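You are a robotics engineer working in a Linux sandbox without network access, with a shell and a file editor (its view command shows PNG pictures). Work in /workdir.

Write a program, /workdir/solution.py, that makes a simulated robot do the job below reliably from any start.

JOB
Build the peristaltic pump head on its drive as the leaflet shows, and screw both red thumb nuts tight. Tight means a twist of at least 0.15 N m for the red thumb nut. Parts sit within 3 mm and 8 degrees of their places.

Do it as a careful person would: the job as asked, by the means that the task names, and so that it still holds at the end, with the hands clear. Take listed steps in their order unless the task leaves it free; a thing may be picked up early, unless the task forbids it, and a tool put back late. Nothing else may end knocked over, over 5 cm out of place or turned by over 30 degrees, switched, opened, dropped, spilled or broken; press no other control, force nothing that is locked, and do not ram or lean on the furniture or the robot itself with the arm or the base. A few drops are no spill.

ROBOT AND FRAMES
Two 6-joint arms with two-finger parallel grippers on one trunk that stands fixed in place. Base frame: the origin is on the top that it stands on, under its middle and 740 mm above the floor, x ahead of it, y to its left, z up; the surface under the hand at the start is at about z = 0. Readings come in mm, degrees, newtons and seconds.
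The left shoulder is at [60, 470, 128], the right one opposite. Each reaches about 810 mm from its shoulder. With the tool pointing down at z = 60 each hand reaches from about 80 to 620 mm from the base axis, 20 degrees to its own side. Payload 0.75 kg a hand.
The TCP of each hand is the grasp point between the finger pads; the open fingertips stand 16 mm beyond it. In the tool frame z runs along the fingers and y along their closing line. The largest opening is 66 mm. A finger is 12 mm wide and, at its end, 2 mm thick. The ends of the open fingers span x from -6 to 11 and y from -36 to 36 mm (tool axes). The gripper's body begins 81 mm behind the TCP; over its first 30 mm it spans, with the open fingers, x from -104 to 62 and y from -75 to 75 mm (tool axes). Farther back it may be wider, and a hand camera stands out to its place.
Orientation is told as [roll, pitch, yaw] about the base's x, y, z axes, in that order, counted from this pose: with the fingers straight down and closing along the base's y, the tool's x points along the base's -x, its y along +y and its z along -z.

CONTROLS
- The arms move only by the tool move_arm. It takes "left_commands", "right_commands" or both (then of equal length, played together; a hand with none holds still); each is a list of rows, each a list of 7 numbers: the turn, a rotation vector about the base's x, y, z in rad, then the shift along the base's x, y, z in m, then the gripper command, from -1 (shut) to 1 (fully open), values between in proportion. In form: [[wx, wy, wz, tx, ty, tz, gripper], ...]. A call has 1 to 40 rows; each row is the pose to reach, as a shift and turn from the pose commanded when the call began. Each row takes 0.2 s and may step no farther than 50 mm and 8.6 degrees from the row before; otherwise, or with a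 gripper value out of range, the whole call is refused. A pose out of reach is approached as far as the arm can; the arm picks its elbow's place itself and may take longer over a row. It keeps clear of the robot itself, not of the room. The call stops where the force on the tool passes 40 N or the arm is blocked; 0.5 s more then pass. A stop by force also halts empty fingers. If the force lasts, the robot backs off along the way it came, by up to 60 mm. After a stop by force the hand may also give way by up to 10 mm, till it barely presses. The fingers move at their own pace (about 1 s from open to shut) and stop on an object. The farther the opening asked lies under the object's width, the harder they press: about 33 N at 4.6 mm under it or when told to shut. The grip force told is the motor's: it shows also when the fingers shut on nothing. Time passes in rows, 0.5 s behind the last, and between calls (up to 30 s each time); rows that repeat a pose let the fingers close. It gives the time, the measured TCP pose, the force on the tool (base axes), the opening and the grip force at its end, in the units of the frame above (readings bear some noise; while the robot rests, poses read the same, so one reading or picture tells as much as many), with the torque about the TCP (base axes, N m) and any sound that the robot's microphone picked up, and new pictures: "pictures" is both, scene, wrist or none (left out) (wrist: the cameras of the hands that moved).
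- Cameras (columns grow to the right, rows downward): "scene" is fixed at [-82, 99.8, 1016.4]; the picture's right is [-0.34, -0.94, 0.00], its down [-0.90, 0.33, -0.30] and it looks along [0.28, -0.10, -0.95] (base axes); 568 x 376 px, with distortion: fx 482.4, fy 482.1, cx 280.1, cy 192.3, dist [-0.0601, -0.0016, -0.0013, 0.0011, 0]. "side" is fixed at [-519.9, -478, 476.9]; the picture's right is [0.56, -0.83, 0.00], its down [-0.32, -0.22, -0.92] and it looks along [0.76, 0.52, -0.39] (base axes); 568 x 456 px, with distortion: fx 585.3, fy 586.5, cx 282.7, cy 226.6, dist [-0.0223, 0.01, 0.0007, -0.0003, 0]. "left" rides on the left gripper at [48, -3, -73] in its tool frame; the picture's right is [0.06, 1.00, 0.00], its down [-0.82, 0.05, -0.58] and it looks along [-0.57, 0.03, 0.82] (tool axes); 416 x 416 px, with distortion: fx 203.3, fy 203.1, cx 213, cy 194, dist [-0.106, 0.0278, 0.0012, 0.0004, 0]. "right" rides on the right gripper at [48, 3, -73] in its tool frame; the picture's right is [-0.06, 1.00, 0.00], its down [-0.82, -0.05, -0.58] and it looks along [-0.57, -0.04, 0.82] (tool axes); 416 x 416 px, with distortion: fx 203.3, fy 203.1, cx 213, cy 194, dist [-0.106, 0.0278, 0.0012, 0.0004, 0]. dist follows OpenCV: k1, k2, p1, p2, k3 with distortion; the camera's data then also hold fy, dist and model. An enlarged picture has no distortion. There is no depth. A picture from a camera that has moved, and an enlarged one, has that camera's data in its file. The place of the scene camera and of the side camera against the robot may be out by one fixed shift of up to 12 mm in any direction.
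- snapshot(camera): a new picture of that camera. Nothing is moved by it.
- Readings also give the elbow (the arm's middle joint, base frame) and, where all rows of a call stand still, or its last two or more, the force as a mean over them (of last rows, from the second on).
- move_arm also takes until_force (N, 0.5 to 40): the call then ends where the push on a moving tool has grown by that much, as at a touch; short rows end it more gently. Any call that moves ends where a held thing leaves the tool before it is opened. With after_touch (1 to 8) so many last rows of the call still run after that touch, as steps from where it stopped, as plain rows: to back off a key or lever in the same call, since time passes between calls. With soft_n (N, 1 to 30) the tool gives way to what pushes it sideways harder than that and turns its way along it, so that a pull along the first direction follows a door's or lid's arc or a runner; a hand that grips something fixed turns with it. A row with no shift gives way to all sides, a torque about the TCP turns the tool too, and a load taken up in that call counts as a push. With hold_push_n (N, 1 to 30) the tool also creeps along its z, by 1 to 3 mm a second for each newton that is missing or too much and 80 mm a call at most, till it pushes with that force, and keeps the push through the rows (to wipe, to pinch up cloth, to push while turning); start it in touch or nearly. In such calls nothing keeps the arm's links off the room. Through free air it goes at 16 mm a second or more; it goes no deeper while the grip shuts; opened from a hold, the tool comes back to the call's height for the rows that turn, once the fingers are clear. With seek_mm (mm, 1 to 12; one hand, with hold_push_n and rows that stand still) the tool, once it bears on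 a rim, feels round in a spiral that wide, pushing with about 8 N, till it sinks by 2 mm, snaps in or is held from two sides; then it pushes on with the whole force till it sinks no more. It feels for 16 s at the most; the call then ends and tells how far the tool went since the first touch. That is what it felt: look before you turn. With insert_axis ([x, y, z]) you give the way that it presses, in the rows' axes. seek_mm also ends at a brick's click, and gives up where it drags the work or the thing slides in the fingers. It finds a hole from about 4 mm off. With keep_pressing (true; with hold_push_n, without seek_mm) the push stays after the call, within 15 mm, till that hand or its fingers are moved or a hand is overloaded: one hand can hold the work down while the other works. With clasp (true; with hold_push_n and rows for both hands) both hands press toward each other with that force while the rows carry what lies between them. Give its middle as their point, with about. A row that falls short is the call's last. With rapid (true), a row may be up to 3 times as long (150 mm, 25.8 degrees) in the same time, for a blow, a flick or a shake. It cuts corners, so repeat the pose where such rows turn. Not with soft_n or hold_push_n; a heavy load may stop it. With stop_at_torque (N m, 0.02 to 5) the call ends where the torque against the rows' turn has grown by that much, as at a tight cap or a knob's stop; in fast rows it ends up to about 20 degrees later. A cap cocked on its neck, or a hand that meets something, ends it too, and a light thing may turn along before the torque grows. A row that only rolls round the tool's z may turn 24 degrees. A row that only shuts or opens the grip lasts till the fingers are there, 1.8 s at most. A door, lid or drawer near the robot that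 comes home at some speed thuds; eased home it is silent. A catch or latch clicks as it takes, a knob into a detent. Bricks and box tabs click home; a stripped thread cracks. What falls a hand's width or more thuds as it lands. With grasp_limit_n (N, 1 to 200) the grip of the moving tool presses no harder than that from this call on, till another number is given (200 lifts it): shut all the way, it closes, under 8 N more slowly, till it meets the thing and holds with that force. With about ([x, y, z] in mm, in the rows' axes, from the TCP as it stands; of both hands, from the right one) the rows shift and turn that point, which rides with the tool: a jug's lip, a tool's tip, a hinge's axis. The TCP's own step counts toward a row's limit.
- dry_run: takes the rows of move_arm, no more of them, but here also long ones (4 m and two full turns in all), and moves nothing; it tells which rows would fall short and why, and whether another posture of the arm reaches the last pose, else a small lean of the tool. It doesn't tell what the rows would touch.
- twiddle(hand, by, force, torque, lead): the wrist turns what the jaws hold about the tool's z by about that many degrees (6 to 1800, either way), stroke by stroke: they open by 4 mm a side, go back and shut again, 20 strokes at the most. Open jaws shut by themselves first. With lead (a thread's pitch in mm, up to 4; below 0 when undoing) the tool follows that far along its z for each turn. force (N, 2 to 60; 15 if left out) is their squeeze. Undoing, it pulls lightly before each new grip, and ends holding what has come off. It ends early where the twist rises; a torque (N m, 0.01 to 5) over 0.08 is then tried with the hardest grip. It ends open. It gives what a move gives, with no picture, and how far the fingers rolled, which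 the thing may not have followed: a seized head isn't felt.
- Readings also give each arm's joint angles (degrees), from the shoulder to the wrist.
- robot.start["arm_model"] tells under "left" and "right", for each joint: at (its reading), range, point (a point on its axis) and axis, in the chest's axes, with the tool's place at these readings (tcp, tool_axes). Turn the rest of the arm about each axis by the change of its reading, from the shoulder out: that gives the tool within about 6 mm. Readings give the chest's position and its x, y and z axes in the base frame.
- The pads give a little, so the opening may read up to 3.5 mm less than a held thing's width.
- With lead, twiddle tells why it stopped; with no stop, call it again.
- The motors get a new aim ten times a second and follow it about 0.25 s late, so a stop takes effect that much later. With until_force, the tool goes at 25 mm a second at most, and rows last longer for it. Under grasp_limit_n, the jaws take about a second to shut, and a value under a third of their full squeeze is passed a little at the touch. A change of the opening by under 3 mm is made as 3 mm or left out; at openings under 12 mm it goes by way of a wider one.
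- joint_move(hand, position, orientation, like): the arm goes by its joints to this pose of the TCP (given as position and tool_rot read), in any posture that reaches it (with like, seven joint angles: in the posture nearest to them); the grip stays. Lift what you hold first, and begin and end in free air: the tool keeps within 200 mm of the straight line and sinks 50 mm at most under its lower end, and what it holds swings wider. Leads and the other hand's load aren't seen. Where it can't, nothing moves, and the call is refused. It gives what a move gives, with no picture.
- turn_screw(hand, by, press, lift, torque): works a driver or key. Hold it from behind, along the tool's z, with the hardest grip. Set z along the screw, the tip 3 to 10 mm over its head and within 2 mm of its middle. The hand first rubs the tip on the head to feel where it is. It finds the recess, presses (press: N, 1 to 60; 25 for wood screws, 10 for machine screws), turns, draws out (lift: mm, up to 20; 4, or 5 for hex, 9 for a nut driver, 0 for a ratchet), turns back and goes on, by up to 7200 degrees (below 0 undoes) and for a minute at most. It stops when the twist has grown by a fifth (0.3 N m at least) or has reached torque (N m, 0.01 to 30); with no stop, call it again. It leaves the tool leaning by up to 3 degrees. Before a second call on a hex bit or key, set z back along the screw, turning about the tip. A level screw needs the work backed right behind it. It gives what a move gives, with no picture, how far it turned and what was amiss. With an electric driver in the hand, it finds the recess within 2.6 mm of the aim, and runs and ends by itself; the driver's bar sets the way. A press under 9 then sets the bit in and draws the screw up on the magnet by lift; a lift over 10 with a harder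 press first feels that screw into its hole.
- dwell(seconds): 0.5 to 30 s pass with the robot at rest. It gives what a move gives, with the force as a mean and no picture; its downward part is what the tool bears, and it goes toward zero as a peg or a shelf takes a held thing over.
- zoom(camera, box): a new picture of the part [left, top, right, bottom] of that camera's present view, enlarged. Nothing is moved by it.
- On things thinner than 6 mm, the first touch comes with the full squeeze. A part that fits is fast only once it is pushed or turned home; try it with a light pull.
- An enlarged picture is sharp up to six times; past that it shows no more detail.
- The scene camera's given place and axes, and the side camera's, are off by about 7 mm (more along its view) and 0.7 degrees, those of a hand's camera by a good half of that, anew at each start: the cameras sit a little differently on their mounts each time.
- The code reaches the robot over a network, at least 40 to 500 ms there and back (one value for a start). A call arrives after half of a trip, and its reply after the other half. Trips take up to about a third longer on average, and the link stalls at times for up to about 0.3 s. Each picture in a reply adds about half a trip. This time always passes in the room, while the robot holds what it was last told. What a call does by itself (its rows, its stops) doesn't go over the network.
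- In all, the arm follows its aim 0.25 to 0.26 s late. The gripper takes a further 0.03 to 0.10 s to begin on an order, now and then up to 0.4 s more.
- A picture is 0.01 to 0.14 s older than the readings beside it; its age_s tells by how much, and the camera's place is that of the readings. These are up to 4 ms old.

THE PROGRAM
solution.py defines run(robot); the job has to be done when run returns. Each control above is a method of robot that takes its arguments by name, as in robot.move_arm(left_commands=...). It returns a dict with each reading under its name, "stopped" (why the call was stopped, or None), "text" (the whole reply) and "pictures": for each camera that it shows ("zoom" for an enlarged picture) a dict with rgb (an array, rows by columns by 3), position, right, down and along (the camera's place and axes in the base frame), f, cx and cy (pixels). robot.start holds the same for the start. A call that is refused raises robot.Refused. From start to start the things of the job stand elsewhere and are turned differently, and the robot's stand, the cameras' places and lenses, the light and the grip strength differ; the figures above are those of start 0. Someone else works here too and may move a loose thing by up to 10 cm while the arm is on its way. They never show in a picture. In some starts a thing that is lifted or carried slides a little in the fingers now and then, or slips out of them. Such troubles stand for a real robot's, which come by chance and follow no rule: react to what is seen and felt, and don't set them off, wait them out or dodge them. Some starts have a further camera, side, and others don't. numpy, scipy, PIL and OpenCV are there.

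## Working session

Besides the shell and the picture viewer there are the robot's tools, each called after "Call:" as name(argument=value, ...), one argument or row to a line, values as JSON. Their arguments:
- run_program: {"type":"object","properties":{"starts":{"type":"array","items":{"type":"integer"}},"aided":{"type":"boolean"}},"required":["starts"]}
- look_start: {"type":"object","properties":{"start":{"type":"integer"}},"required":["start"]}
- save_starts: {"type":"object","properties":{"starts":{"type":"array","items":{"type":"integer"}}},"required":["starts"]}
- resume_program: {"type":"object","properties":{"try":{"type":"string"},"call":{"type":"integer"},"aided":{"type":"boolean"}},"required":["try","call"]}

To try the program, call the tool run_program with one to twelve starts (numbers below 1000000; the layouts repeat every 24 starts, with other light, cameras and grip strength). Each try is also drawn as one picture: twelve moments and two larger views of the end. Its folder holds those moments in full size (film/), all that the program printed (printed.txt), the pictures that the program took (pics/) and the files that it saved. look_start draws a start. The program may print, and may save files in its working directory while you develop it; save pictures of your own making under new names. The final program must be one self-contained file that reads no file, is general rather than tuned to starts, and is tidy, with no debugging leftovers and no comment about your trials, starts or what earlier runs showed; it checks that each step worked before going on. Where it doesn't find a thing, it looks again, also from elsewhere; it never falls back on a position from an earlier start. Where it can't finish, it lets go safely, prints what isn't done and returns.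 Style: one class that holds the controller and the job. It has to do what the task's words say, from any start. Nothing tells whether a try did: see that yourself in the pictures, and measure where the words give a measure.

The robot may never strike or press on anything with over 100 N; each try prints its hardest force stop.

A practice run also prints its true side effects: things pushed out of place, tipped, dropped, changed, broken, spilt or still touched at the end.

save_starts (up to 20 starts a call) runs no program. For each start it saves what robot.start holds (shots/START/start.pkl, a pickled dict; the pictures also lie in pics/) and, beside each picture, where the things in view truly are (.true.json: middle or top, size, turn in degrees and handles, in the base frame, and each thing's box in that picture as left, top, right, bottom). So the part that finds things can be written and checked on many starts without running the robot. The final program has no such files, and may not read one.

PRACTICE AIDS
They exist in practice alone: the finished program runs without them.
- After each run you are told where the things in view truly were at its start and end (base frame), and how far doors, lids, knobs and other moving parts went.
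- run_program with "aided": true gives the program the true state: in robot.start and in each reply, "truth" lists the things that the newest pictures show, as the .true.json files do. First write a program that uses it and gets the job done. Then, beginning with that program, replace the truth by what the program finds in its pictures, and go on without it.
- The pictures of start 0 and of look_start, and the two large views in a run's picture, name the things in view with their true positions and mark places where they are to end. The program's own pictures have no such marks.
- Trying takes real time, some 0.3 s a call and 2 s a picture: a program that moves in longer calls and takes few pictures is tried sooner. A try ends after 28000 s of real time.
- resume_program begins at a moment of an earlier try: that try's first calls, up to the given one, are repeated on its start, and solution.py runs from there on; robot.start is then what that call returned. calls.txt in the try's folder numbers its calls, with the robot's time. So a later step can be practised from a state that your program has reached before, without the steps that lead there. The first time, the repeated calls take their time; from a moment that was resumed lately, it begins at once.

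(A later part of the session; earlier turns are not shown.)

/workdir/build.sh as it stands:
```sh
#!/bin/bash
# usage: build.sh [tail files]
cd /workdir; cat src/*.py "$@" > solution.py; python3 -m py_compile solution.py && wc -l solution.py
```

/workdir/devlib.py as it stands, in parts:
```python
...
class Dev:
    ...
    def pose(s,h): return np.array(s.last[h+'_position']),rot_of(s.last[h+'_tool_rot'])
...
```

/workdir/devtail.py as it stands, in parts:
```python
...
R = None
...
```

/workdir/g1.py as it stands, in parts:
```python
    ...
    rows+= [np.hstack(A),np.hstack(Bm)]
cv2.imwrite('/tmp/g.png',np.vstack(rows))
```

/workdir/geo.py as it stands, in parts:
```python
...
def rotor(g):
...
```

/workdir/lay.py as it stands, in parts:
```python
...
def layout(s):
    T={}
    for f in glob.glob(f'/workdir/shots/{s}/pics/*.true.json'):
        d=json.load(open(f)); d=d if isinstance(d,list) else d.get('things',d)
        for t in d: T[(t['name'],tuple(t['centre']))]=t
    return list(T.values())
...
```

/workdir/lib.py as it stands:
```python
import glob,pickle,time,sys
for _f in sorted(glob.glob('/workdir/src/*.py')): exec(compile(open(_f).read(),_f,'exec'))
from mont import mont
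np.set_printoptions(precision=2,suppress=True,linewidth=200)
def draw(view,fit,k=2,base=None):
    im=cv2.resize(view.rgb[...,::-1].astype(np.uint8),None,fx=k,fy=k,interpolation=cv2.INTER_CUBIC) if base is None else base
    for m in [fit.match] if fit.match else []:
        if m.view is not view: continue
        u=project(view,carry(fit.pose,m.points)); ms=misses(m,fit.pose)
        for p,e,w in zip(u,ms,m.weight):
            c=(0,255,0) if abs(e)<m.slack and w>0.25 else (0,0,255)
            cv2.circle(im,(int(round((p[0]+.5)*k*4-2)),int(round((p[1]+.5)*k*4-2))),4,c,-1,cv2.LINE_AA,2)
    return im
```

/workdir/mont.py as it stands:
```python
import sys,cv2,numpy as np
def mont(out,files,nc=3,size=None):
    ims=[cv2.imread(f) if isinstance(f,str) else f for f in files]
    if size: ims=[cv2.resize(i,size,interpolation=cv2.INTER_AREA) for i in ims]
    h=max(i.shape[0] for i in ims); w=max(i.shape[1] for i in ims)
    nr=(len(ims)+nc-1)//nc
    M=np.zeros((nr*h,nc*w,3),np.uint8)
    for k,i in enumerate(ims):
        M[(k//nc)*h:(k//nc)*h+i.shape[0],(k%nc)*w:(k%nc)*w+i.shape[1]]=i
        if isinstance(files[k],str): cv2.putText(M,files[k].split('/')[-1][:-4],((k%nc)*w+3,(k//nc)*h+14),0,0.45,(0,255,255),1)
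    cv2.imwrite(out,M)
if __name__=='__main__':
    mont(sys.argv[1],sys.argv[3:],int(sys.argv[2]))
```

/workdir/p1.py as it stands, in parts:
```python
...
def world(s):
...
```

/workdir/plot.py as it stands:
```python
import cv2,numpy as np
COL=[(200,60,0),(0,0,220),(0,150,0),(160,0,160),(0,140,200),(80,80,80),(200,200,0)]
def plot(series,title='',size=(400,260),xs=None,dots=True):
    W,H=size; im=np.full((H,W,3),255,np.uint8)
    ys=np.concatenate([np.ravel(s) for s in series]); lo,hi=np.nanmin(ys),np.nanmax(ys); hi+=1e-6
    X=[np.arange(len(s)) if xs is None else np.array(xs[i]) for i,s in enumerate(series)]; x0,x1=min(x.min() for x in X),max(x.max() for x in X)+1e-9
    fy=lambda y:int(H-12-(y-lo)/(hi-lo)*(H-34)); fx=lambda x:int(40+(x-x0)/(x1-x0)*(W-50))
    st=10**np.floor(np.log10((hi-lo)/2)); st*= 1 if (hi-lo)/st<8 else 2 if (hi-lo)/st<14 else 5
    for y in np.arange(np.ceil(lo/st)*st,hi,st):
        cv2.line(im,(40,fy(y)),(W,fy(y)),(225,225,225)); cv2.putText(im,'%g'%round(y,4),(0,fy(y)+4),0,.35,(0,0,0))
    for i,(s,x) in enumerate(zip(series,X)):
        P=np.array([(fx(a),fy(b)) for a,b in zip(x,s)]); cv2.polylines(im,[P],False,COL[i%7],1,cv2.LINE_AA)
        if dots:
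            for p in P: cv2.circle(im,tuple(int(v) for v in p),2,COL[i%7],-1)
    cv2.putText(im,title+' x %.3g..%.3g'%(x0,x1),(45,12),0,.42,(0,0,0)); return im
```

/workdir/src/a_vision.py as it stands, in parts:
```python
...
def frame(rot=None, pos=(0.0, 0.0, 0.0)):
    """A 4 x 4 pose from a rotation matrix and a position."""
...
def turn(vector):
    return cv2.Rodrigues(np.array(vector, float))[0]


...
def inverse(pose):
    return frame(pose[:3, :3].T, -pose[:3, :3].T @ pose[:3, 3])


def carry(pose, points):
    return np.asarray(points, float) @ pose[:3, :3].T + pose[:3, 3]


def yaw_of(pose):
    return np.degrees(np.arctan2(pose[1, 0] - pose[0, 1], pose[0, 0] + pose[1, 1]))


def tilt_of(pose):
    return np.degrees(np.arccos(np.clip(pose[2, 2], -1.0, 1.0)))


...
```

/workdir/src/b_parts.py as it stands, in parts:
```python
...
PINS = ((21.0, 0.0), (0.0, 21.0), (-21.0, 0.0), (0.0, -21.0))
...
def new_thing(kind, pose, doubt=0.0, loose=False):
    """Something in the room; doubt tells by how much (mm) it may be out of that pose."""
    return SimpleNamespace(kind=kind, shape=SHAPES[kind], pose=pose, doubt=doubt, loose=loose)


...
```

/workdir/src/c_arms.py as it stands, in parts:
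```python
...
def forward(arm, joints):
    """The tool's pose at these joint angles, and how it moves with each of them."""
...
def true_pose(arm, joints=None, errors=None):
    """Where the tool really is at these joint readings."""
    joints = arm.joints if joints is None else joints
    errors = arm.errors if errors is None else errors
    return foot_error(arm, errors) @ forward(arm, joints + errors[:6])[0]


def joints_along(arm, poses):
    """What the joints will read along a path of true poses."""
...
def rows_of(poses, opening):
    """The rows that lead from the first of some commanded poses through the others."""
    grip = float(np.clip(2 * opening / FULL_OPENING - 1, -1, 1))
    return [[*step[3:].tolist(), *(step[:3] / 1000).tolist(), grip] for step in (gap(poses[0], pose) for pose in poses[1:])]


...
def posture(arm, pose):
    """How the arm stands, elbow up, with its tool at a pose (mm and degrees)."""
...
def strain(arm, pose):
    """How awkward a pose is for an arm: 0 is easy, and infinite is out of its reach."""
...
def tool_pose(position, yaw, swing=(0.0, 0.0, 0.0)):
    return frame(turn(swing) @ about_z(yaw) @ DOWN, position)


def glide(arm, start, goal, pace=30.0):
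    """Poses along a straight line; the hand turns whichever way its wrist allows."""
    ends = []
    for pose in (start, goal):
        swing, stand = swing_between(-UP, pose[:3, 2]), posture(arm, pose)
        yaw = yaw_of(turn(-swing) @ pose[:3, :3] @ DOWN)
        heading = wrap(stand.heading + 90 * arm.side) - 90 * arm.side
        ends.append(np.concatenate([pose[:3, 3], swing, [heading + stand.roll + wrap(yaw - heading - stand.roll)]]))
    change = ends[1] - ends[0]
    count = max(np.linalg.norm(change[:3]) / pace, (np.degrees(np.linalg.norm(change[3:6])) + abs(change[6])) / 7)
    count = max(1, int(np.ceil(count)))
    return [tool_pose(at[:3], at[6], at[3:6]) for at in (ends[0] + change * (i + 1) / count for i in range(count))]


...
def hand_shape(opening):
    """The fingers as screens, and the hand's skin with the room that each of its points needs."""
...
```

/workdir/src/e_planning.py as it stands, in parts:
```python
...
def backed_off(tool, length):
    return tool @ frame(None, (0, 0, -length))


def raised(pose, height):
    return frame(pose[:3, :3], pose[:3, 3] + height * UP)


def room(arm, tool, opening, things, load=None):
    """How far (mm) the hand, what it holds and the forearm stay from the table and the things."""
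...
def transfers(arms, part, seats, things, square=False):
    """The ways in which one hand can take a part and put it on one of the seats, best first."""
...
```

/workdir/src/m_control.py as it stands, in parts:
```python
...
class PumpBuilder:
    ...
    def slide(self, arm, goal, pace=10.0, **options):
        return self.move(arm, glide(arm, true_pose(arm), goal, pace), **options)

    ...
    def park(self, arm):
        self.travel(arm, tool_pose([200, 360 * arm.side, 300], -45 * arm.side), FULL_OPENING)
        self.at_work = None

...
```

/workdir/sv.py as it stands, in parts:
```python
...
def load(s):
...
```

```bash
cd /workdir && export OMP_NUM_THREADS=1 && tail -48 runs/008_start1/trace.txt | head -14 | cut -c1-200; cat > q1.py <<'EOF'
from lib import *
S=SimpleNamespace(**pickle.load(open('runs/008_start1/state.pkl','rb')))
a=S.arms[0]
for t in S.things: print(t.kind,t.pose[:3,3],t.doubt,t.loose, tilt_of(t.pose))
part=[t for t in S.things if t.kind=='roller' and t.loose][0]
oth=[t for t in S.things if t is not part]
w=transfers(S.arms,part,[S.rotor.pose@frame(None,(*p,6)) for p in PINS],oth)[0]
goal=backed_off(part.pose@w.grip.tool,45); print(w.arm.name,w.grip.yaw,w.grip.style,goal[:3,3],strain(w.arm,goal),room(w.arm,goal,28,S.things),posture(w.arm,goal))
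st=true_pose(a); print(st[:3,3],strain(a,st),room(a,st,28,S.things),posture(a,st))
for p in (st,goal): print(strain(a,raised(p,190-p[2,3])))
EOF
python3 q1.py
```

```text
108    <settle False
108    >lower R [234.8 -26.9  94.4]
109     mv 10 went [  0.1   0.8 -15.9] off [-0.5  0.5 12.   0.8 -0.4  0. ] F [1.  1.8 2.9] w 14.5 {'until_force': 15} 
110     mv 5 went [  0.1  -0.5 -10.8] off [-0.5  0.   1.2  0.5 -0.2  0. ] F [0.8 0.6 5.9] w 14.5 {'until_force': 15} 
111     mv 1 went [-0. -0.  0.] off [-0.5  0.   1.2  0.5 -0.2  0. ] F [-2.2 -4.3  5.8] w 14.5 {'until_force': 15} 
111    <lower 1.2
111   <mount [[231.9 -28.1  75.2] 0.2]
111   >let_go R
112    mv 1 went [ 0.4  0.1 -0.1] off [ 0.4  0.1 -0.1 -0.  -0.1 -0. ] F [1.3 4.2 2.7] w 25.7  
113    mv 5 went [-1.1 -1.4 29. ] off [ -1.1  -1.4 -16.   -2.    0.8   0.1] F [-1.3 -3.5 -2.4] w 25.7  
114   fit roller 0.98/108 at [231.3 -27.7  75.4] yaw -4.5 tilt 0.1 d [-0.6  0.4  0.2 -0.1 -0.  -0. ] err [0.16 0.1  0.43 0.34 0.36 3.  ] 0.1s
114  <fit_part roller[231.3 -27.7  75.4]
114  >fit_part roller rotor[250.7 -19.2  69. ] [[0.0 21.0 6.0] [0.0 -21.0 6.0]]
114   >take R roller[91.4 40.5 -0.3] grip(16.0, 0)/345
mast [-0.46 -0.04  0.09] 4.0 False 0.005363827345762433
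arm foot [  58.88 -470.15    0.  ] 8.0 False 0.0
arm foot [ 61.32 470.13   0.  ] 8.0 False 0.0
drive [251.15 -18.52   0.  ] 0.0 False 0.0
leaflet [504.  72.   0.] 10.0 False 0.0
cassette [264. 288.   0.] 4.0 True 0.0
plate [ 200.7  -267.94   14.71] 4.0 True 1.6277606949221741
nut [178.77 175.17  -4.34] 4.0 True 0.843889533964567
nut [ 20.35 216.01   9.22] 4.0 True 98.69755487333265
roller [91.38 40.46 -0.27] 4.0 True 0.48382685830995725
roller [ 284.19 -145.72   -4.28] 4.0 True 0.8883388761442014
roller [ -75.18 -397.5     7.59] 4.0 True 82.12226923956737
rotor [250.7  -19.21  69.02] 0.0 False 0.11972248078863396
roller [269.98  -9.85  75.26] 0.0 False 0.08314171288617463
roller [231.31 -27.66  75.38] 0.0 False 0.10649238096456425
right 345 (16.0, 0) [94.32 40.02 65.71] 0.0004496783335750616 12.400486752691982 namespace(shoulder=array([  58.88, -470.15,  128.69]), elbow=array([  74.88, -249.26,  339.62]), wrist=array([ 95.88,  40.65, 265.41]), span=np.float64(530.0758786012418), heading=np.float64(85.85713101498305), bend=np.float64(75.89274415641084), twist=np.float64(0.4477540635547603), roll=np.float64(100.74905170617008))
[233.66 -28.08 124.55] 1.6083937385126953e-05 10.770705313884124 namespace(shoulder=array([  58.88, -470.15,  128.69]), elbow=array([ 126.67, -299.36,  373.18]), wrist=array([235.85, -24.26, 324.22]), span=np.float64(518.0407453996885), heading=np.float64(68.35233146046521), bend=np.float64(81.85764876138214), twist=np.float64(0.18047153017825854), roll=np.float64(42.730105542196185))
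1.5833647359916445e-05
1.3586562624913858
```

```bash
cd /workdir && export OMP_NUM_THREADS=1 && cat >> q1.py <<'EOF'
stops=[st,raised(st,190-st[2,3]),raised(goal,190-goal[2,3]),goal]
for f,l in zip(stops,stops[1:]):
    for p in glide(a,f,l,12.): print(p[:3,3],'%.1f'%room(a,p,28,S.things),'%.1f'%strain(a,p), [ (t.kind,round(room(a,p,28,[t]))) for t in S.things if room(a,p,28,[t])<22])
EOF
python3 q1.py | tail -32
```

```text
[154.9   10.41 190.  ] 42.0 0.5 []
[151.87  11.89 190.  ] 42.0 0.7 []
[148.84  13.37 190.  ] 42.0 1.0 []
[145.81  14.85 190.  ] 42.0 1.4 []
[142.78  16.33 190.  ] 42.0 1.8 []
[139.76  17.81 190.  ] 42.0 inf []
[136.73  19.3  190.  ] 42.0 inf []
[133.7   20.78 190.  ] 42.0 inf []
[130.67  22.26 190.  ] 42.0 inf []
[127.64  23.74 190.  ] 42.0 inf []
[124.61  25.22 190.  ] 42.0 inf []
[121.58  26.7  190.  ] 42.0 inf []
[118.55  28.18 190.  ] 42.0 2.1 []
[115.52  29.66 190.  ] 42.0 1.7 []
[112.49  31.14 190.  ] 42.0 1.5 []
[109.46  32.62 190.  ] 42.0 1.3 []
[106.43  34.1  190.  ] 42.0 1.1 []
[103.4   35.58 190.  ] 42.0 1.1 []
[100.37  37.06 190.  ] 42.0 1.1 []
[ 97.35  38.54 190.  ] 42.0 1.2 []
[ 94.32  40.02 190.  ] 42.0 1.4 []
[ 94.32  40.02 178.7 ] 42.0 0.6 []
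[ 94.32  40.02 167.4 ] 42.0 0.1 []
[ 94.32  40.02 156.1 ] 42.0 0.0 []
[ 94.32  40.02 144.8 ] 39.0 0.0 []
[ 94.32  40.02 133.5 ] 35.1 0.0 []
[ 94.32  40.02 122.2 ] 33.9 0.0 []
[ 94.32  40.02 110.9 ] 28.8 0.0 []
[94.32 40.02 99.61] 23.5 0.0 []
[94.32 40.02 88.31] 18.3 0.0 [('mast', 18)]
[94.32 40.02 77.01] 13.1 0.0 [('mast', 13)]
[94.32 40.02 65.71] 12.4 0.0 [('mast', 12)]
```

```bash
cd /workdir && sed -i 's/\[heading + stand.roll + wrap(yaw - heading - stand.roll)\]/[heading - stand.roll + wrap(yaw - heading + stand.roll)]/' src/c_arms.py && grep -n "stand.roll + wrap" src/c_arms.py; cat > t_dry.py <<'EOF'
def dev(B):
    arm = B.arms[0]; B.park(B.arms[1]); rng = np.random.default_rng(1); out = []
    B.slide(arm, tool_pose((170, -220, 280), 0), 30)
    for group in ('base', 'mast'):
        n = 0
        while n < 150:
            if group == 'base': r, h = rng.uniform(90, 260), np.radians(rng.uniform(0, 150)); p = np.array([60 + r * np.cos(h), -470 + r * np.sin(h), 10])
            else: r, h = rng.uniform(60, 160), np.radians(rng.uniform(-130, 50)); p = np.array([r * np.cos(h), r * np.sin(h), 10])
            g = tool_pose(p, rng.uniform(-180, 180)) @ frame(turn([0, np.radians(rng.choice([0, 0, 0, 15, -15, 30, -30])), 0]))
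            top = raised(g, 220)
            if strain(arm, g) == np.inf or strain(arm, top) == np.inf: continue
            n += 1
            st = joints_along(arm, glide(arm, true_pose(arm), top, 60) + [g]); poses = [arm.read] + [forward(arm, q)[0] for q in st[3:-2:4] + st[-2:]]
            r = R.dry_run(right_commands=rows_of(poses, 30)); out.append((group, g, len(poses) - 1, r['text'], [k for k in r]))
    pickle.dump(out, open('out.pkl', 'wb'))
EOF
./build.sh devtail.py t_dry.py
```

```text
154:        ends.append(np.concatenate([pose[:3, 3], swing, [heading - stand.roll + wrap(yaw - heading + stand.roll)]]))
1466 solution.py
```

Call:
run_program(
  starts=[1],
)

```text
start 1: the program ran to its end; ended at 95 s after 302 calls; force stops 0; side effects: none; picture: runs/012_start1/film.png
truly, at the start (base frame, mm): pump drive middle [247.0, -5.0, 58.0], turned 26.0 degrees; rotor middle [215.0, -365.0, 16.0], turned -124.0 degrees; rotor plate middle [202.0, -268.0, 22.0], turned -90.0 degrees; roller middle [90.0, -323.0, 10.0], turned 140.0 degrees; roller middle [283.0, -145.0, 10.0], turned -154.0 degrees; roller middle [116.0, -174.0, 10.0], turned -144.0 degrees; roller middle [94.0, 42.0, 10.0], turned 89.0 degrees; tube cassette middle [259.0, 295.0, 13.0], turned 41.0 degrees; red thumb nut middle [181.0, 175.0, 7.0], turned 104.0 degrees; red thumb nut middle [28.0, 210.0, 7.0], turned -43.0 degrees; pump head leaflet middle [505.0, 72.0, 133.0], turned -90.0 degrees; rotor rest middle [201.0, -224.0, 9.0], turned -90.0 degrees
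truly, at the end (base frame, mm): pump drive middle [247.0, -5.0, 58.0], turned 26.0 degrees; rotor middle [215.0, -365.0, 16.0], turned -124.0 degrees; rotor plate middle [202.0, -268.0, 22.0], turned -90.0 degrees; roller middle [90.0, -323.0, 10.0], turned 140.0 degrees; roller middle [283.0, -145.0, 10.0], turned -154.0 degrees; roller middle [116.0, -174.0, 10.0], turned -144.0 degrees; roller middle [94.0, 42.0, 10.0], turned 89.0 degrees; tube cassette middle [259.0, 295.0, 13.0], turned 41.0 degrees; red thumb nut middle [181.0, 175.0, 7.0], turned 104.0 degrees; red thumb nut middle [28.0, 210.0, 7.0], turned -43.0 degrees; rotor rest middle [201.0, -224.0, 9.0], turned -90.0 degrees
```

```bash
cd /workdir; python3 - <<'EOF'
import pickle,re,collections
O=pickle.load(open('runs/012_start1/out.pkl','rb')); print(O[0][4])
print(collections.Counter((o[0],re.sub(r'[-\d.]+','N',o[3])[:110]) for o in O))
for o in O[:6]: print(o[2],o[3][:300])
EOF
```

```text
['stopped', 'text', 'right hand would fall short', 'pictures']
Counter({('base', 'every row is in reach'): 67, ('mast', 'every row is in reach'): 63, ('base', "right hand would fall short: row N (row N: the arm would meet the robot's body; short by N mm and N degrees; n"): 55, ('mast', "right hand would fall short: row N (row N: the arm would meet the robot's body; short by N mm and N degrees; n"): 38, ('mast', 'right hand would fall short: row N, N, N, N (row N: joint N at its end (N is at the shoulder); short by N mm a'): 14, ('mast', 'right hand would fall short: row N, N, N (row N: joint N at its end (N is at the shoulder); short by N mm and '): 14, ('base', 'right hand would fall short: row N, N, N, N (row N: joint N at its end (N is at the shoulder); short by N mm a'): 10, ('mast', 'right hand would fall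 short: row N, N (row N: joint N at its end (N is at the shoulder); short by N mm and N d'): 9, ('base', 'right hand would fall short: row N, N (row N: joint N at its end (N is at the shoulder); short by N mm and N d'): 7, ('base', 'right hand would fall short: row N, N, N, N, N (row N: joint N at its end (N is at the shoulder); short by N m'): 6, ('mast', "right hand would fall short: row N, N (row N: the arm would meet the robot's body; short by N mm and N degrees"): 6, ('base', 'right hand would fall short: row N, N, N (row N: joint N at its end (N is at the shoulder); short by N mm and '): 3, ('mast', "right hand would fall short: row N (row N: the arm would meet the robot's body; short by N mm and N degrees; a"): 3, ('base', 'right hand would fall short: row N, N, N, N, N, N (row N: joint N at its end (N is at the shoulder); short by '): 2, ('mast', "right hand would fall short: row N, N, N (row N: the arm would meet the robot's body; short by N mm and N degr"): 2, ('mast', 'right hand would fall short: row N, N, N, N, N (row N: joint N at its end (N is at the shoulder); short by N m'): 1})
11 right hand would fall short: row 8, 9, 10, 11 (row 8: joint 6 at its end (1 is at the shoulder); short by 12.0 mm and 122.0 degrees; no clear posture reaches the last pose from here)
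9 right hand would fall short: row 8, 9 (row 8: joint 6 at its end (1 is at the shoulder); short by 4.0 mm and 63.0 degrees; another posture of the arm reaches the last pose)
6 every row is in reach
5 right hand would fall short: row 5 (row 5: the arm would meet the robot's body; short by 84.0 mm and 0.0 degrees; no clear posture reaches the last pose from here)
9 right hand would fall short: row 9 (row 9: the arm would meet the robot's body; short by 82.0 mm and 0.0 degrees; no clear posture reaches the last pose from here)
3 right hand would fall short: row 3 (row 3: the arm would meet the robot's body; short by 99.0 mm and 0.0 degrees; no clear posture reaches the last pose from here)
```

```bash
cd /workdir && export OMP_NUM_THREADS=1 && cat > q2.py <<'EOF'
from lib import *
import re
from plot import plot
O=pickle.load(open('runs/012_start1/out.pkl','rb')); S=SimpleNamespace(**pickle.load(open('runs/012_start1/state.pkl','rb'))); a=S.arms[0]
D=[]
for grp,g,n,t,_ in O:
    if 'every row' in t: D.append((grp,g,False))
    else:
        m=re.search(r"row (\d+) \(row \d+: the arm would meet the robot's body; short by ([\d.]+)",t)
        if m and int(m[1])==n and 'short: row %d ('%n in t: D.append((grp,raised(g,float(m[2])),True))
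pickle.dump(D,open('/tmp/selfc.pkl','wb'))
if __name__=='__main__':
  for grp,th in (('base',new_thing('arm foot',frame(None,(60,-470,0)))),('mast',new_thing('mast',np.eye(4)))):
    hit=sorted(room(a,raised(g,100),30,[SimpleNamespace(**{**vars(th),'pose':raised(th.pose,100)})]) for G,g,h in D if G==grp and h)
    free=sorted(room(a,raised(g,100),30,[SimpleNamespace(**{**vars(th),'pose':raised(th.pose,100)})]) for G,g,h in D if G==grp and not h)
    print(grp,'hit',np.round(hit)); print('free',np.round(free))
  for G,g,h in D:
    if G=='base' and h:
        c=carry(inverse(g),[60,-470,g[2,3]]); s=posture(a,g); print('z %.0f r %.0f'%(g[2,3],np.hypot(*(g[:2,3]-[60,-470]))),'base dir in tool',np.round(np.degrees(np.arctan2(c[1],c[0]))),'tilt %.0f'%(180-tilt_of(g)),'span %.0f bend %.0f'%(s.span,s.bend),'room %.0f'%room(a,raised(g,100),30,[new_thing('arm foot',frame(None,(60,-470,100)))]))
EOF
python3 q2.py
```

```text
base hit [-11. -11. -10.  -7.  -4.  -4.   0.   1.   1.   2.   3.   3.   3.   4.   5.   7.   7.   8.   8.   9.   9.  10.  10.  10.  11.  11.  12.  12.  13.  14.  16.  17.  19.  22.  22.  23.  23.  24.  24.
  25.  25.  26.  26.  27.  27.  28.  28.  28.  31.  31.  34.  35.  38.  42.  42.]
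free [-0.  4.  5. 12. 12. 19. 19. 19. 19. 19. 23. 24. 24. 25. 25. 27. 27. 27. 27. 29. 30. 30. 32. 32. 33. 33. 33. 33. 33. 33. 34. 34. 34. 34. 36. 36. 37. 38. 38. 38. 39. 40. 41. 42. 42. 42. 42. 42. 42.
 42. 42. 42. 42. 42. 42. 42. 42. 42. 42. 42. 42. 42. 42. 42. 42. 42. 42.]
mast hit [-21. -21. -20. -20. -19. -18. -17. -16. -15. -15. -15. -15. -14. -14. -14. -14. -13. -13. -13. -11. -10.  -9.  -9.  -9.  -9.  -8.  -8.  -6.  -6.  -5.  -5.  -4.  -4.  -3.  -2.  -1.  -1.  -0.   0.
   1.  19.]
free [-16. -15. -13. -13.  -9.  -7.  -6.  -6.  -6.  -5.  -3.  -0.   1.   2.   2.   2.   3.   3.   3.   3.   5.   5.   5.   8.   8.   9.   9.  12.  13.  14.  14.  16.  16.  18.  18.  19.  19.  20.  20.
  23.  25.  26.  26.  26.  29.  31.  31.  31.  32.  32.  33.  37.  39.  40.  40.  41.  41.  41.  42.  42.  42.  42.  42.]
z 94 r 125 base dir in tool 51.0 tilt 0 span 207 bend 72 room -4
z 92 r 138 base dir in tool 99.0 tilt 30 span 207 bend 77 room 5
z 109 r 117 base dir in tool -140.0 tilt 0 span 215 bend 76 room 10
z 100 r 101 base dir in tool 32.0 tilt 15 span 221 bend 82 room 4
z 95 r 137 base dir in tool 52.0 tilt 15 span 236 bend 76 room 27
z 98 r 116 base dir in tool 72.0 tilt 30 span 228 bend 84 room 7
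z 40 r 162 base dir in tool 32.0 tilt 0 span 196 bend 52 room 25
z 84 r 155 base dir in tool -53.0 tilt 0 span 219 bend 65 room 23
z 100 r 134 base dir in tool -47.0 tilt 30 span 261 bend 86 room 38
z 52 r 168 base dir in tool 35.0 tilt 15 span 173 bend 48 room 22
z 76 r 152 base dir in tool -112.0 tilt 30 span 187 bend 68 room 8
z 99 r 109 base dir in tool -108.0 tilt 0 span 202 bend 75 room 0
z 99 r 143 base dir in tool 83.0 tilt 0 span 223 bend 70 room 12
z 89 r 158 base dir in tool 82.0 tilt 30 span 219 bend 73 room 26
z 94 r 143 base dir in tool 99.0 tilt 15 span 214 bend 71 room 11
z 106 r 124 base dir in tool -59.0 tilt 30 span 250 bend 87 room 27
z 26 r 176 base dir in tool -5.0 tilt 15 span 154 bend 34 room 10
z 103 r 122 base dir in tool -76.0 tilt 15 span 206 bend 76 room -7
z 51 r 160 base dir in tool 69.0 tilt 0 span 202 bend 55 room 24
z 110 r 106 base dir in tool -57.0 tilt 30 span 240 bend 89 room 14
z 101 r 112 base dir in tool -116.0 tilt 0 span 206 bend 75 room 2
z 130 r 101 base dir in tool -103.0 tilt 30 span 213 bend 93 room 1
z 98 r 104 base dir in tool -13.0 tilt 0 span 199 bend 76 room -11
z 94 r 135 base dir in tool 76.0 tilt 30 span 234 bend 81 room 19
z 102 r 131 base dir in tool -66.0 tilt 0 span 218 bend 73 room 3
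z 110 r 137 base dir in tool -130.0 tilt 15 span 248 bend 80 room 31
z 102 r 120 base dir in tool -117.0 tilt 0 span 211 bend 74 room 3
z 106 r 99 base dir in tool -13.0 tilt 30 span 249 bend 90 room 12
z 66 r 165 base dir in tool -137.0 tilt 15 span 185 bend 54 room 16
z 42 r 163 base dir in tool 148.0 tilt 15 span 162 bend 45 room 1
z 96 r 107 base dir in tool -21.0 tilt 0 span 199 bend 75 room -11
z 106 r 139 base dir in tool 27.0 tilt 30 span 278 bend 88 room 42
z 96 r 145 base dir in tool -117.0 tilt 0 span 222 bend 69 room 9
z 38 r 161 base dir in tool 37.0 tilt 0 span 195 bend 51 room 24
z 88 r 151 base dir in tool 71.0 tilt 15 span 209 bend 67 room 13
z 101 r 118 base dir in tool -146.0 tilt 0 span 209 bend 74 room 11
z 96 r 118 base dir in tool -35.0 tilt 0 span 205 bend 73 room 7
z 100 r 113 base dir in tool -59.0 tilt 30 span 238 bend 86 room 17
z 102 r 104 base dir in tool -134.0 tilt 15 span 221 bend 82 room 9
z 88 r 151 base dir in tool -63.0 tilt 30 span 256 bend 80 room 42
z 48 r 182 base dir in tool -50.0 tilt 15 span 190 bend 48 room 28
z 60 r 159 base dir in tool -83.0 tilt 0 span 207 bend 58 room 28
z 65 r 164 base dir in tool -90.0 tilt 0 span 214 bend 59 room 34
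z 95 r 103 base dir in tool -158.0 tilt 0 span 196 bend 76 room 8
z 52 r 153 base dir in tool 19.0 tilt 0 span 196 bend 56 room 26
z 47 r 175 base dir in tool 89.0 tilt 0 span 211 bend 53 room 35
z 85 r 149 base dir in tool 41.0 tilt 0 span 216 bend 66 room 28
z 82 r 153 base dir in tool 63.0 tilt 15 span 235 bend 71 room 31
z 98 r 139 base dir in tool 30.0 tilt 0 span 219 bend 71 room 23
z 103 r 127 base dir in tool -81.0 tilt 30 span 208 bend 81 room -4
z 34 r 211 base dir in tool 20.0 tilt 30 span 143 bend 24 room 3
z 18 r 193 base dir in tool -119.0 tilt 15 span 191 bend 41 room 22
z 33 r 201 base dir in tool -33.0 tilt 15 span 187 bend 38 room 25
z 101 r 129 base dir in tool -42.0 tilt 0 span 215 bend 73 room 10
z 93 r 136 base dir in tool 125.0 tilt 15 span 195 bend 68 room -10
```

```bash
cd /workdir && export OMP_NUM_THREADS=1 && cat > q3.py <<'EOF'
from lib import *
D=pickle.load(open('/tmp/selfc.pkl','rb')); ims=[]
for grp,c,k in (('base',(60,-400),1.9),('mast',(0,0),2.6)):
    im=np.full((900,900,3),255,np.uint8); P=lambda p:(int(450-(p[1]-c[1])*k),int(450-(p[0]-c[0])*k))
    o=(60,-470) if grp=='base' else (0,0)
    for r in (50,100,150,200): cv2.circle(im,P(o),int(r*k),(220,220,220))
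    for G,g,h in D:
        if G!=grp: continue
        col=(0,0,220) if h else (0,150,0); cv2.circle(im,P(g[:3,3]),3,col,-1)
        cv2.line(im,P(g[:3,3]),P(carry(g,[8,0,-40])),col)
        if h: cv2.putText(im,'%d'%g[2,3],P(g[:3,3]-[0,3,0]),0,.4,(0,0,0))
    ims.append(im)
cv2.imwrite('/tmp/g.png',np.hstack(ims))
EOF
python3 q3.py
```

```text
(no output)
```

View /tmp/g.png

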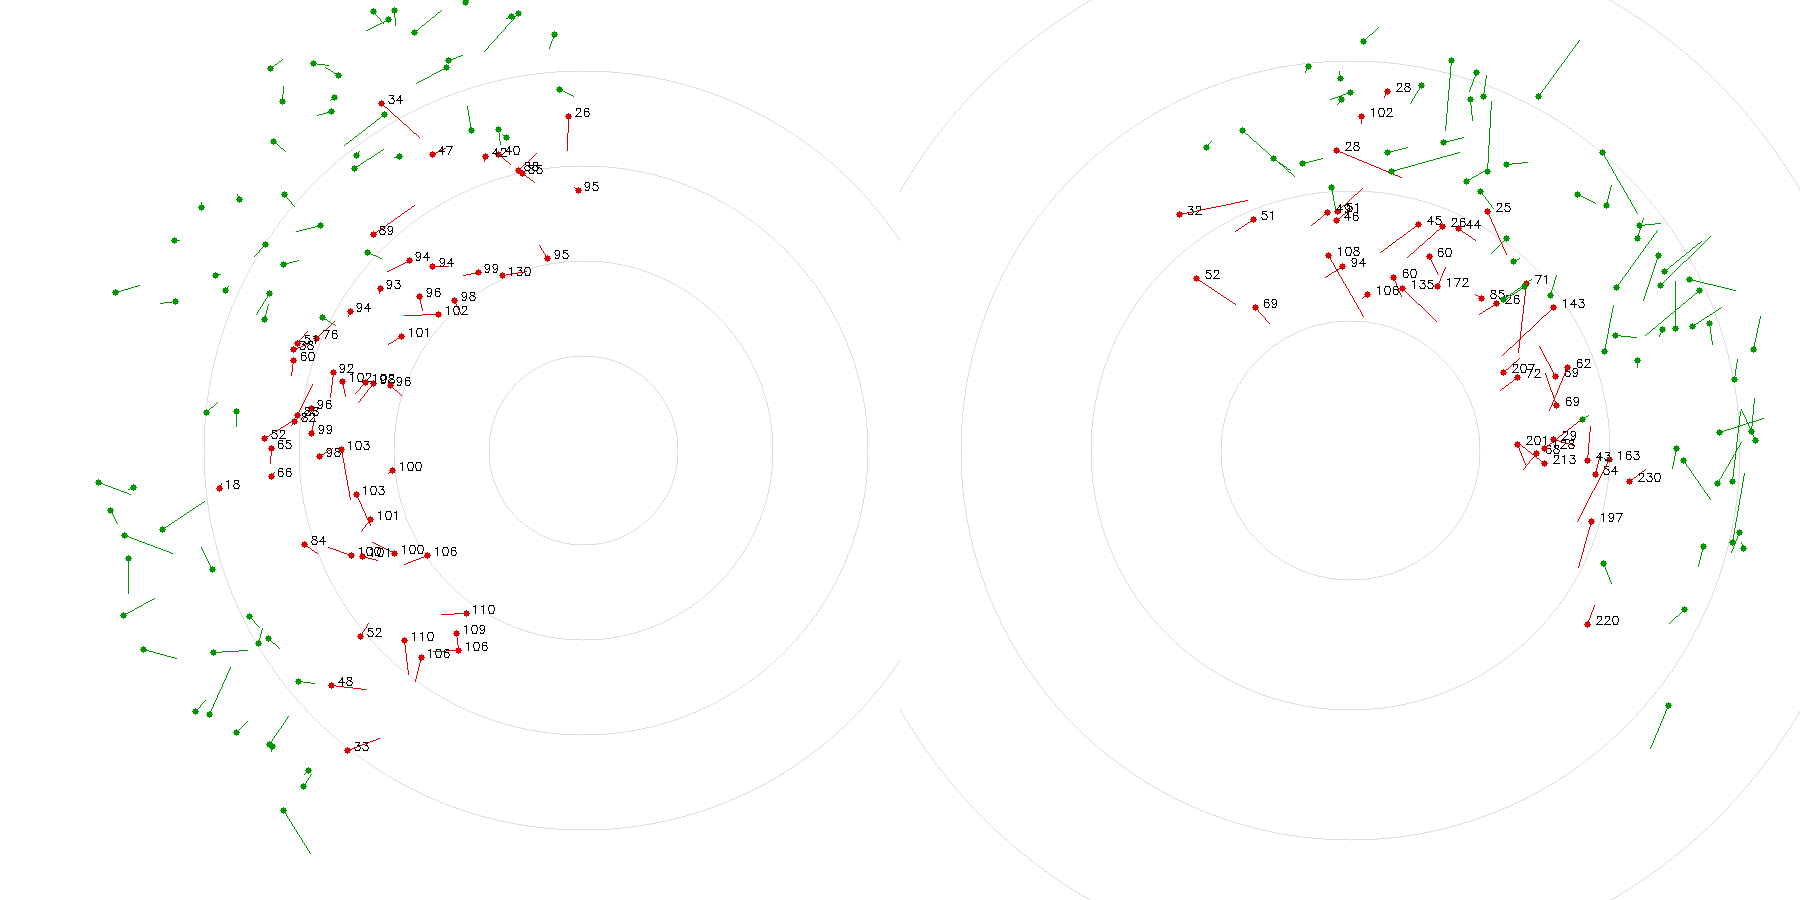

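```bash
cd /workdir && export OMP_NUM_THREADS=1 && cat > q4.py <<'EOF'
from lib import *
D=[d for d in pickle.load(open('/tmp/selfc.pkl','rb')) if d[0]=='base']
def gapto(g,pts,R,H,kind='cyl'):
    p=carry(g,pts)-[60,-470,0]; r=np.hypot(p[:,0],p[:,1]); 
    a,b=r-R,p[:,2]-H
    return np.where((a>0)&(b>0),np.hypot(a,b),np.maximum(a,b))
def model(x,g):
    R,H=x[:2]; pts=np.array([[0,0,x[2]],[0,0,-60],[0,0,-120]]); 
    line=np.array([[0,0,z] for z in np.linspace(x[2],-200,60)]); rad=np.interp(-line[:,2],[-x[2],40,80,200],[x[3],x[4],x[5],x[5]])
    return (gapto(g,line,R,H)-rad).min()
def res(x): return [model(x,g) if h else min(0,model(x,g)) for _,g,h in D]
r=least_squares(res,[110,80,0,20,40,50],loss='soft_l1',f_scale=3); print(r.x,np.round(r.fun[np.abs(r.fun)>0]))
for w in (0,30,66):
  pts=hand_shape(w).skin
  def res2(x): 
    o=[]
    for _,g,h in D:
        m=gapto(g,pts,x[0],x[1]).min()-x[2]; o.append(m if h else min(0,m))
    return o
  r=least_squares(res2,[110,80,10],loss='soft_l1',f_scale=3); print(w,r.x,np.round(r.fun[np.abs(r.fun)>0]))
EOF
python3 q4.py; python3 - <<'EOF'
import sys; sys.path.insert(0,'/workdir')
from lay import *
import numpy as np
for s in range(24):
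    for t in layout(s):
        n,m=(t['name'],t['middle']) if isinstance(t,dict) else (t[0],t[1])
        d=np.hypot(m[0]-60,abs(m[1])-470); e=np.hypot(m[0],m[1])
        if (d<200 or e<115) and 'rest' not in n: print(s,n,np.round(m),'foot %.0f mast %.0f'%(d,e))
EOF
```

```text
[126.77  84.54 -14.67  30.54  33.61  41.8 ] [ -6.  -8.   9.  -1.  -3.  -4. -14.  -0.   1.   0. -14.  -2.  -8.  -1.   3.   4.  -2.   4.  -8.   2.   1.   8.   1.  28.  -2.  -6.   2.  11.   2.   4.   2. -11.  -4.   8.   1.  -1.  -1.   1.  -4.
  -2.   1.   2.  12.   1.   6.  -5.  -7.  14.  -4.  -0.  -0.   1.   8.  15.  21.   1.  -7.]
0 [140.98  93.73  -9.23] [ -6.   0.   9.  -1.  -5.  -3.  -2. -15.  -5.   6.  -0.  -8.  -3.  -0.  -1.   6.  10.   4.   6.  -7.   1.  -6.   1.  10.   1.  30.  -4.  -2.  -1.   2.   8.   2.   6.   5.  -1.  -8.  -4.   6.   5.
  -1.  -6.  -8.   5.   1.  -2.  -4.  -0.  -0.   7.   3.   5.  11.  -5.  -3.  15.   3.   6.  -2.   0.  -4. -12.   3.  -2.   0.   1.  -0.]
30 [147.43 107.94 -23.92] [ -6.  -3.   9.  -1.  -4.  -4.  -2. -10.  -4.   4.   0.  -4.  -3.  -4.  -1.   2.   6.  -1.   6.  -6.   1.  -4.  10.   1.  30.  -2.  -6.   2.   8.   2.   6.   4.  -6.  -4.   6.   2.  -6.  -1.   2.
   1.  -4.   0.   0.   3.  -0.   1.   7.  -5.  -1.   8.   2.   3.  -1.   1.  -4.  -6.   4.  -1.   5.   1.  -2.]
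66 [125.13  94.86 -11.6 ] [-5. -7. 10.  0. -4. -1. -3.  1.  2.  1. -3. -2. -5. -0. -0.  1. -5.  7. -6.  2. -8. 11.  2. 31. -1. -5.  3.  9.  3.  7.  4. -4. -3.  9. -1. -4. -2.  2. -3.  1.  1. -1.  0. -3.  3. -4.  6.  3.  2.
 -1.  2.  1. -3. -1.  2. -1. 13.  2. -4.]Traceback (most recent call last):
  File "<stdin>", line 6, in <module>
KeyError: 'middle'
```

```bash
cd /workdir && cat lay.py p1.py; python3 - <<'EOF'
import sys; sys.path.insert(0,'/workdir')
from lay import *
import numpy as np
print(layout(0)[0])
EOF
```

```text
import json,glob,numpy as np,cv2,pickle
from mont import mont
def layout(s):
    T={}
    for f in glob.glob(f'/workdir/shots/{s}/pics/*.true.json'):
        d=json.load(open(f)); d=d if isinstance(d,list) else d.get('things',d)
        for t in d: T[(t['name'],tuple(t['centre']))]=t
    return list(T.values())
if __name__=='__main__':
    print(layout(0)[0])
    ims=[]
    for s in range(24):
        im=np.full((400,400,3),255,np.uint8); k=0.36
        f=lambda p:(int(200-p[1]*k),int(250-p[0]*k)) if s!=2 else (int(200-p[1]*k),int(180-p[0]*k))
        cv2.circle(im,f((0,0)),int(55*k),(0,0,0),1)
        cam=pickle.load(open(f'shots/{s}/start.pkl','rb'))['pictures']['scene']['position']
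        cv2.line(im,f((0,0)),f(cam[:2]*300/cam[2]),(0,0,0),2)
        for sg in (1,-1): cv2.circle(im,f((60,470*sg)),int(570*k),(200,200,200),1); cv2.circle(im,f((60,470*sg)),int(100*k),(0,0,0),1)
        n={}
        for t in layout(s):
            n[t['name']]=n.get(t['name'],0)+1
            c=np.array(t['centre'][:2]); a=np.radians(t['yaw']); R=np.array([[np.cos(a),-np.sin(a)],[np.sin(a),np.cos(a)]]); z=np.array(t['size'][:2])/2
            col={'rotor':(255,0,0),'rotor plate':(255,160,0),'roller':(0,160,0),'red thumb nut':(0,0,255),'tube cassette':(0,0,0)}.get(t['name'],(128,128,128))
            if t['name'] in('rotor','rotor plate','roller','red thumb nut'): cv2.circle(im,f(c),int(z[0]*k)+1,col,-1)
            else:
                cv2.polylines(im,[np.array([f(c+R@(z*q)) for q in ((1,1),(1,-1),(-1,-1),(-1,1))])],True,col,1,cv2.LINE_AA)
                cv2.line(im,f(c),f(c+R@[0,z[1]]),col,1)
        cv2.putText(im,f"{s} r{n.get('roller',0)} n{n.get('red thumb nut',0)} all{sum(n.values())}",(3,14),0,.5,(0,0,0)); cv2.rectangle(im,(0,0),(399,399),(0,0,0))
        ims.append(im[:320])
    mont('/tmp/m.png',ims,5)
    for s in range(24):
        print(s,[(t['centre'],t['yaw'],t['size']) for t in layout(s) if 'leaflet' in t['name']])
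from lib import *
from lay import layout
KIND={'rotor':'rotor','rotor plate':'plate','roller':'roller','red thumb nut':'nut','tube cassette':'cassette','pump drive':'drive','pump head leaflet':'leaflet'}
def world(s):
    T={}
    for k in (s,s+24):
        if k<40:
            for t in layout(k):
                if not any(u['name']==t['name'] and np.linalg.norm(np.subtract(u['centre'],t['centre']))<12 for u in T.values()): T[len(T)]=t
    th=[new_thing('mast',np.eye(4),4)]+[new_thing('arm foot',frame(None,(60,470*g,0)),8) for g in (1,-1)]
    for t in T.values():
        if t['name'] not in KIND: continue
        k=KIND[t['name']]; R=about_z(t['yaw']); off={'drive':14,'cassette':13}.get(k,0)
        p=np.r_[t['centre'][:2],18 if k=='plate' else 0]-R@[0,off,0]
        x=new_thing(k,frame(R,p),8 if k=='leaflet' else 0,k not in('drive','leaflet')); x.tilt=t['tilt']; th.append(x)
    return th
def seats(kind,drive,i):
    P={'rotor':[(0,0,COLLAR)],'roller':[(*p,COLLAR+6) for p in PINS[i:]],'plate':[(0,0,COLLAR+25.7)],'cassette':[(0,0,DECK)],'nut':[(0,0,COLLAR+33.7),(*STUD,DECK+26)][i:]}[kind]
    return [drive@frame(None,p) for p in P]
if __name__=='__main__':
  st=pickle.load(open('shots/0/start.pkl','rb')); arms=[new_arm(n,st) for n in ('right','left')]
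  for s in range(24):
    th=world(s); d=[t for t in th if t.kind=='drive'][0]; o=[]; t0=time.time()
    for kind in ('rotor','roller','plate','cassette','nut'):
        for i,p in enumerate([t for t in th if t.kind==kind and t.loose]):
            S=seats(kind,d.pose,i)[:1]; others=[t for t in th if t is not p]
            w=transfers(arms,p,S,others,kind=='nut')
            if w: o.append(f"{kind[:3]}:{w[0].arm.name[0]}{w[0].grip.style[1] or ''}{'rim' if kind=='rotor' and w[0].grip.width>50 else ''}/{w[0].cost:.0f}")
            else:
                can=[(grip_cost(a,g,p.pose,others,backed_off)+g.cost,a.name[0],g.style[1]) for a in arms for g in GRIPS[kind]]; c=min(can)
                o.append(f"{kind[:3]}:RELAY({c[1]}{c[2]})" if c[0]<np.inf else f"{kind[:3]}:NONE{p.pose[:2,3].round()}")
            p.pose=S[0]; p.loose=False
    print(s,d.pose[:2,3].round(),*o,round(time.time()-t0))
{'name': 'pump drive', 'centre': [170.0, 34.0, 58.0], 'size': [140.0, 152.0, 116.0], 'yaw': 133.0, 'tilt': 0, 'foot_top_z': [0.0, 116.0], 'box': [134, -28, 230, 22]}
```

```bash
cd /workdir && export OMP_NUM_THREADS=1 && python3 - <<'EOF'
from p1 import *
for s in range(24):
    W=world(s); o=[]
    for t in W:
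        if not t.loose: continue
        m=t.pose[:2,3]; d=np.hypot(m[0]-60,abs(m[1])-470); e=np.hypot(m[0],m[1])
        if (d<185 or e<115): o.append('%s%s foot %.0f mast %.0f'%(t.kind,np.round(m),d,e))
    dr=[t for t in W if t.kind=='drive'][0]
    print(s,'drive',dr.pose[:2,3].round(),round(yaw_of(dr.pose)),'reach %.0f'%np.hypot(dr.pose[0,3]-60,abs(dr.pose[1,3])-470),{k:sum(t.kind==k for t in W) for k in ('roller','nut')} if len(W)!=14 else '',*o)
EOF
```

```text
0 drive [180.  44.] 133 reach 443  roller[ 26. -78.] foot 393 mast 82
1 drive [253. -18.] 26 reach 492  roller[  90. -323.] foot 150 mast 335 roller[94. 42.] foot 429 mast 103
2 drive [163. -65.] 94 reach 418 {'roller': 4, 'nut': 2} roller[198. 354.] foot 180 mast 406
3 drive [176.  -8.] -91 reach 477  roller[-82. -62.] foot 432 mast 103 roller[ 16. -77.] foot 395 mast 79 nut[78. -2.] foot 468 mast 78
4 drive [276.  79.] 1 reach 447  roller[ 65. -89.] foot 381 mast 110
5 drive [197.  91.] 177 reach 403  nut[ -2. 337.] foot 147 mast 337
6 drive [266. 104.] -4 reach 420  nut[ 20. 308.] foot 167 mast 309
7 drive [180.  60.] -90 reach 427  nut[ 53. 310.] foot 160 mast 314
8 drive [223.  35.] -9 reach 464  roller[  38. -108.] foot 363 mast 114 roller[  97. -318.] foot 156 mast 332
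9 drive [226.  68.] 124 reach 435 
10 drive [209.  13.] -103 reach 481 {'roller': 4, 'nut': 2} roller[ 115. -325.] foot 155 mast 345 roller[   4. -105.] foot 369 mast 105
11 drive [190.  61.] 0 reach 429  cassette[ 97. 294.] foot 180 mast 310
12 drive [190. -62.] -10 reach 428  nut[153. 345.] foot 156 mast 377
13 drive [270.  93.] 16 reach 432  rotor[ 162. -317.] foot 184 mast 356 roller[  82. -314.] foot 158 mast 325
14 drive [180.  60.] -90 reach 427 {'roller': 4, 'nut': 2} nut[33. 98.] foot 373 mast 103
15 drive [254. -31.] 53 reach 480  roller[ 112. -295.] foot 183 mast 316 roller[ 75. -12.] foot 458 mast 76
16 drive [235.  38.] -179 reach 466  roller[ 58. -95.] foot 375 mast 111
17 drive [248.  60.] 88 reach 451  roller[  35. -306.] foot 166 mast 308 roller[73. 87.] foot 383 mast 114
18 drive [266. 109.] -4 reach 416 
19 drive [133.  49.] -86 reach 427  roller[-61. -57.] foot 430 mast 83 roller[ 28. 100.] foot 371 mast 104
20 drive [267.  52.] -175 reach 466  roller[ 148. -313.] foot 180 mast 346 nut[73. -2.] foot 468 mast 73
21 drive [235.  69.] 164 reach 437 
22 drive [147. 110.] -170 reach 370  rotor[  58. -312.] foot 158 mast 317 roller[  65. -293.] foot 177 mast 300
23 drive [204. -43.] -122 reach 451  rotor[  61. -330.] foot 140 mast 336 roller[65. 69.] foot 401 mast 95 roller[  69. -310.] foot 160 mast 318 nut[107. 355.] foot 124 mast 371
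```

```bash
cd /workdir && export OMP_NUM_THREADS=1 && cat > q5.py <<'EOF'
from lib import *
S=SimpleNamespace(**pickle.load(open('runs/012_start1/state.pkl','rb'))); a=S.arms[0]
S8=SimpleNamespace(**pickle.load(open('runs/008_start1/state.pkl','rb'))); err=S8.arms[0].errors; print(np.degrees(err[:6]),err[6:])
D=[]
for G,g,h in pickle.load(open('/tmp/selfc.pkl','rb')):
    q=joints_along(a,glide(a,true_pose(a),raised(g,150),40)+glide(a,raised(g,150),g,40))[-1]
    D.append((G,true_pose(a,q,err),h,g))
def gapto(g,pts,R,H,c=(60,-470)):
    p=carry(g,pts)-[*c,0]; r=np.hypot(p[:,0],p[:,1]); a,b=r-R,p[:,2]-H
    return np.where((a>0)&(b>0),np.hypot(a,b),np.maximum(a,b))
for w in (0,30,66):
  pts=hand_shape(w).skin
  def res2(x): 
    o=[]
    for G,g,h,_ in D:
        if G!='base': continue
        m=gapto(g,pts,x[0],x[1],x[2:4]).min(); o.append(m if h else min(0,m))
    return o
  r=least_squares(res2,[110,80,60,-470],loss='soft_l1',f_scale=3); print(w,r.x,np.round(r.fun[np.abs(r.fun)>0]),r.cost)
th=new_thing('mast',frame(None,(0,0,100)))
for w in (30,66):
  print('hit',np.round(sorted(room(a,raised(g,100),w,[th]) for G,g,h,_ in D if G=='mast' and h)))
  print('free',np.round(sorted(room(a,raised(g,100),w,[th]) for G,g,h,_ in D if G=='mast' and not h))[:25])
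EOF
python3 q5.py
```

```text
[-0.06 -0.24  0.29 -0.15  0.13 -0.72] [-1.13 -0.14  0.69  0.    0.  ]
0 [ 132.95   84.37   52.87 -467.55] [ -7.  -1.   9.  -1.  -4.  -1.  -2. -17.  -4.   2.   1. -10.  -6.  -2.  -2.   3.  13.   3.   7.  -7.  -1.   1. -10.  -1.  10.   0.  29.  -1.  -3.  -1.   2.   9.   2.   7.  -0.  -2.  -6.  -5.   7.
   3.  -1.  -9.  -9.   3.   1.  -1.  -5.   0.  -0.  10.  -0.   4.   9.  -6. -10.  18.   4.   4.  -2.   1.  -4. -12.   4.  -4.   1.   1.  -1.] 640.0568771384746
30 [ 122.16   84.24   54.45 -468.47] [ -7.  -3.   9.  -0.  -1.  -3.  -1. -10.  -1.   2.   1.  -4.  -3.  -4.  -2.   1.   9.   0.   7.  -7.   1.  -3.  10.   1.  29.  -3.  -4.   2.   9.   2.   7.   1.  -5.  -4.   7.   1.  -7.  -3.   1.
   1.  -5.   1.  -0.   7.   0.  -0.   6.  -6.  -2.  13.   4.   2.  -2.   1.  -4.  -3.   4.  -1.   1.   1.  -2.] 437.873178364698
66 [ 126.27   83.84   49.64 -486.33] [-6. -5.  9.  0. -4. -1. -3.  1.  2.  1. -3. -3. -4. -1. -1.  4. -2.  7. -6.  2. -4. 11.  1. 30. -2. -5.  2.  9.  2.  7.  3. -5. -4.  8. -0. -2. -1.  1. -4.  1.  1. -3. -3. -2.  4. -5. -2.  4.  2.
  1.  2.  2. -4. -0.  4. -1.  2.  1. -2.] 354.9143219826421
hit [-22. -21. -20. -18. -18. -16. -16. -16. -15. -15. -15. -14. -13. -13. -13. -12. -12. -11. -11.  -9.  -9.  -9.  -8.  -7.  -7.  -6.  -6.  -6.  -5.  -4.  -3.  -3.  -2.  -2.  -1.  -1.   0.   1.   1.
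   2.  18.]
free [-15. -13. -13. -11. -10.  -7.  -7.  -5.  -4.  -3.  -2.   1.   2.   2.   3.   3.   5.   5.   5.   5.   6.   6.   7.   7.   8.]
hit [-22. -21. -20. -18. -18. -16. -16. -16. -15. -15. -15. -15. -14. -13. -13. -12. -12. -12. -12. -11. -11. -11. -11. -11. -11. -11.  -9.  -9.  -9.  -8.  -8.  -8.  -7.  -7.  -7.  -6.  -3.   0.   1.
   1.   7.]
free [-15. -13. -13. -11. -10.  -7.  -7.  -5.  -4.  -3.  -2.   1.   2.   2.   3.   3.   5.   5.   5.   5.   6.   6.   7.   7.   8.]
```

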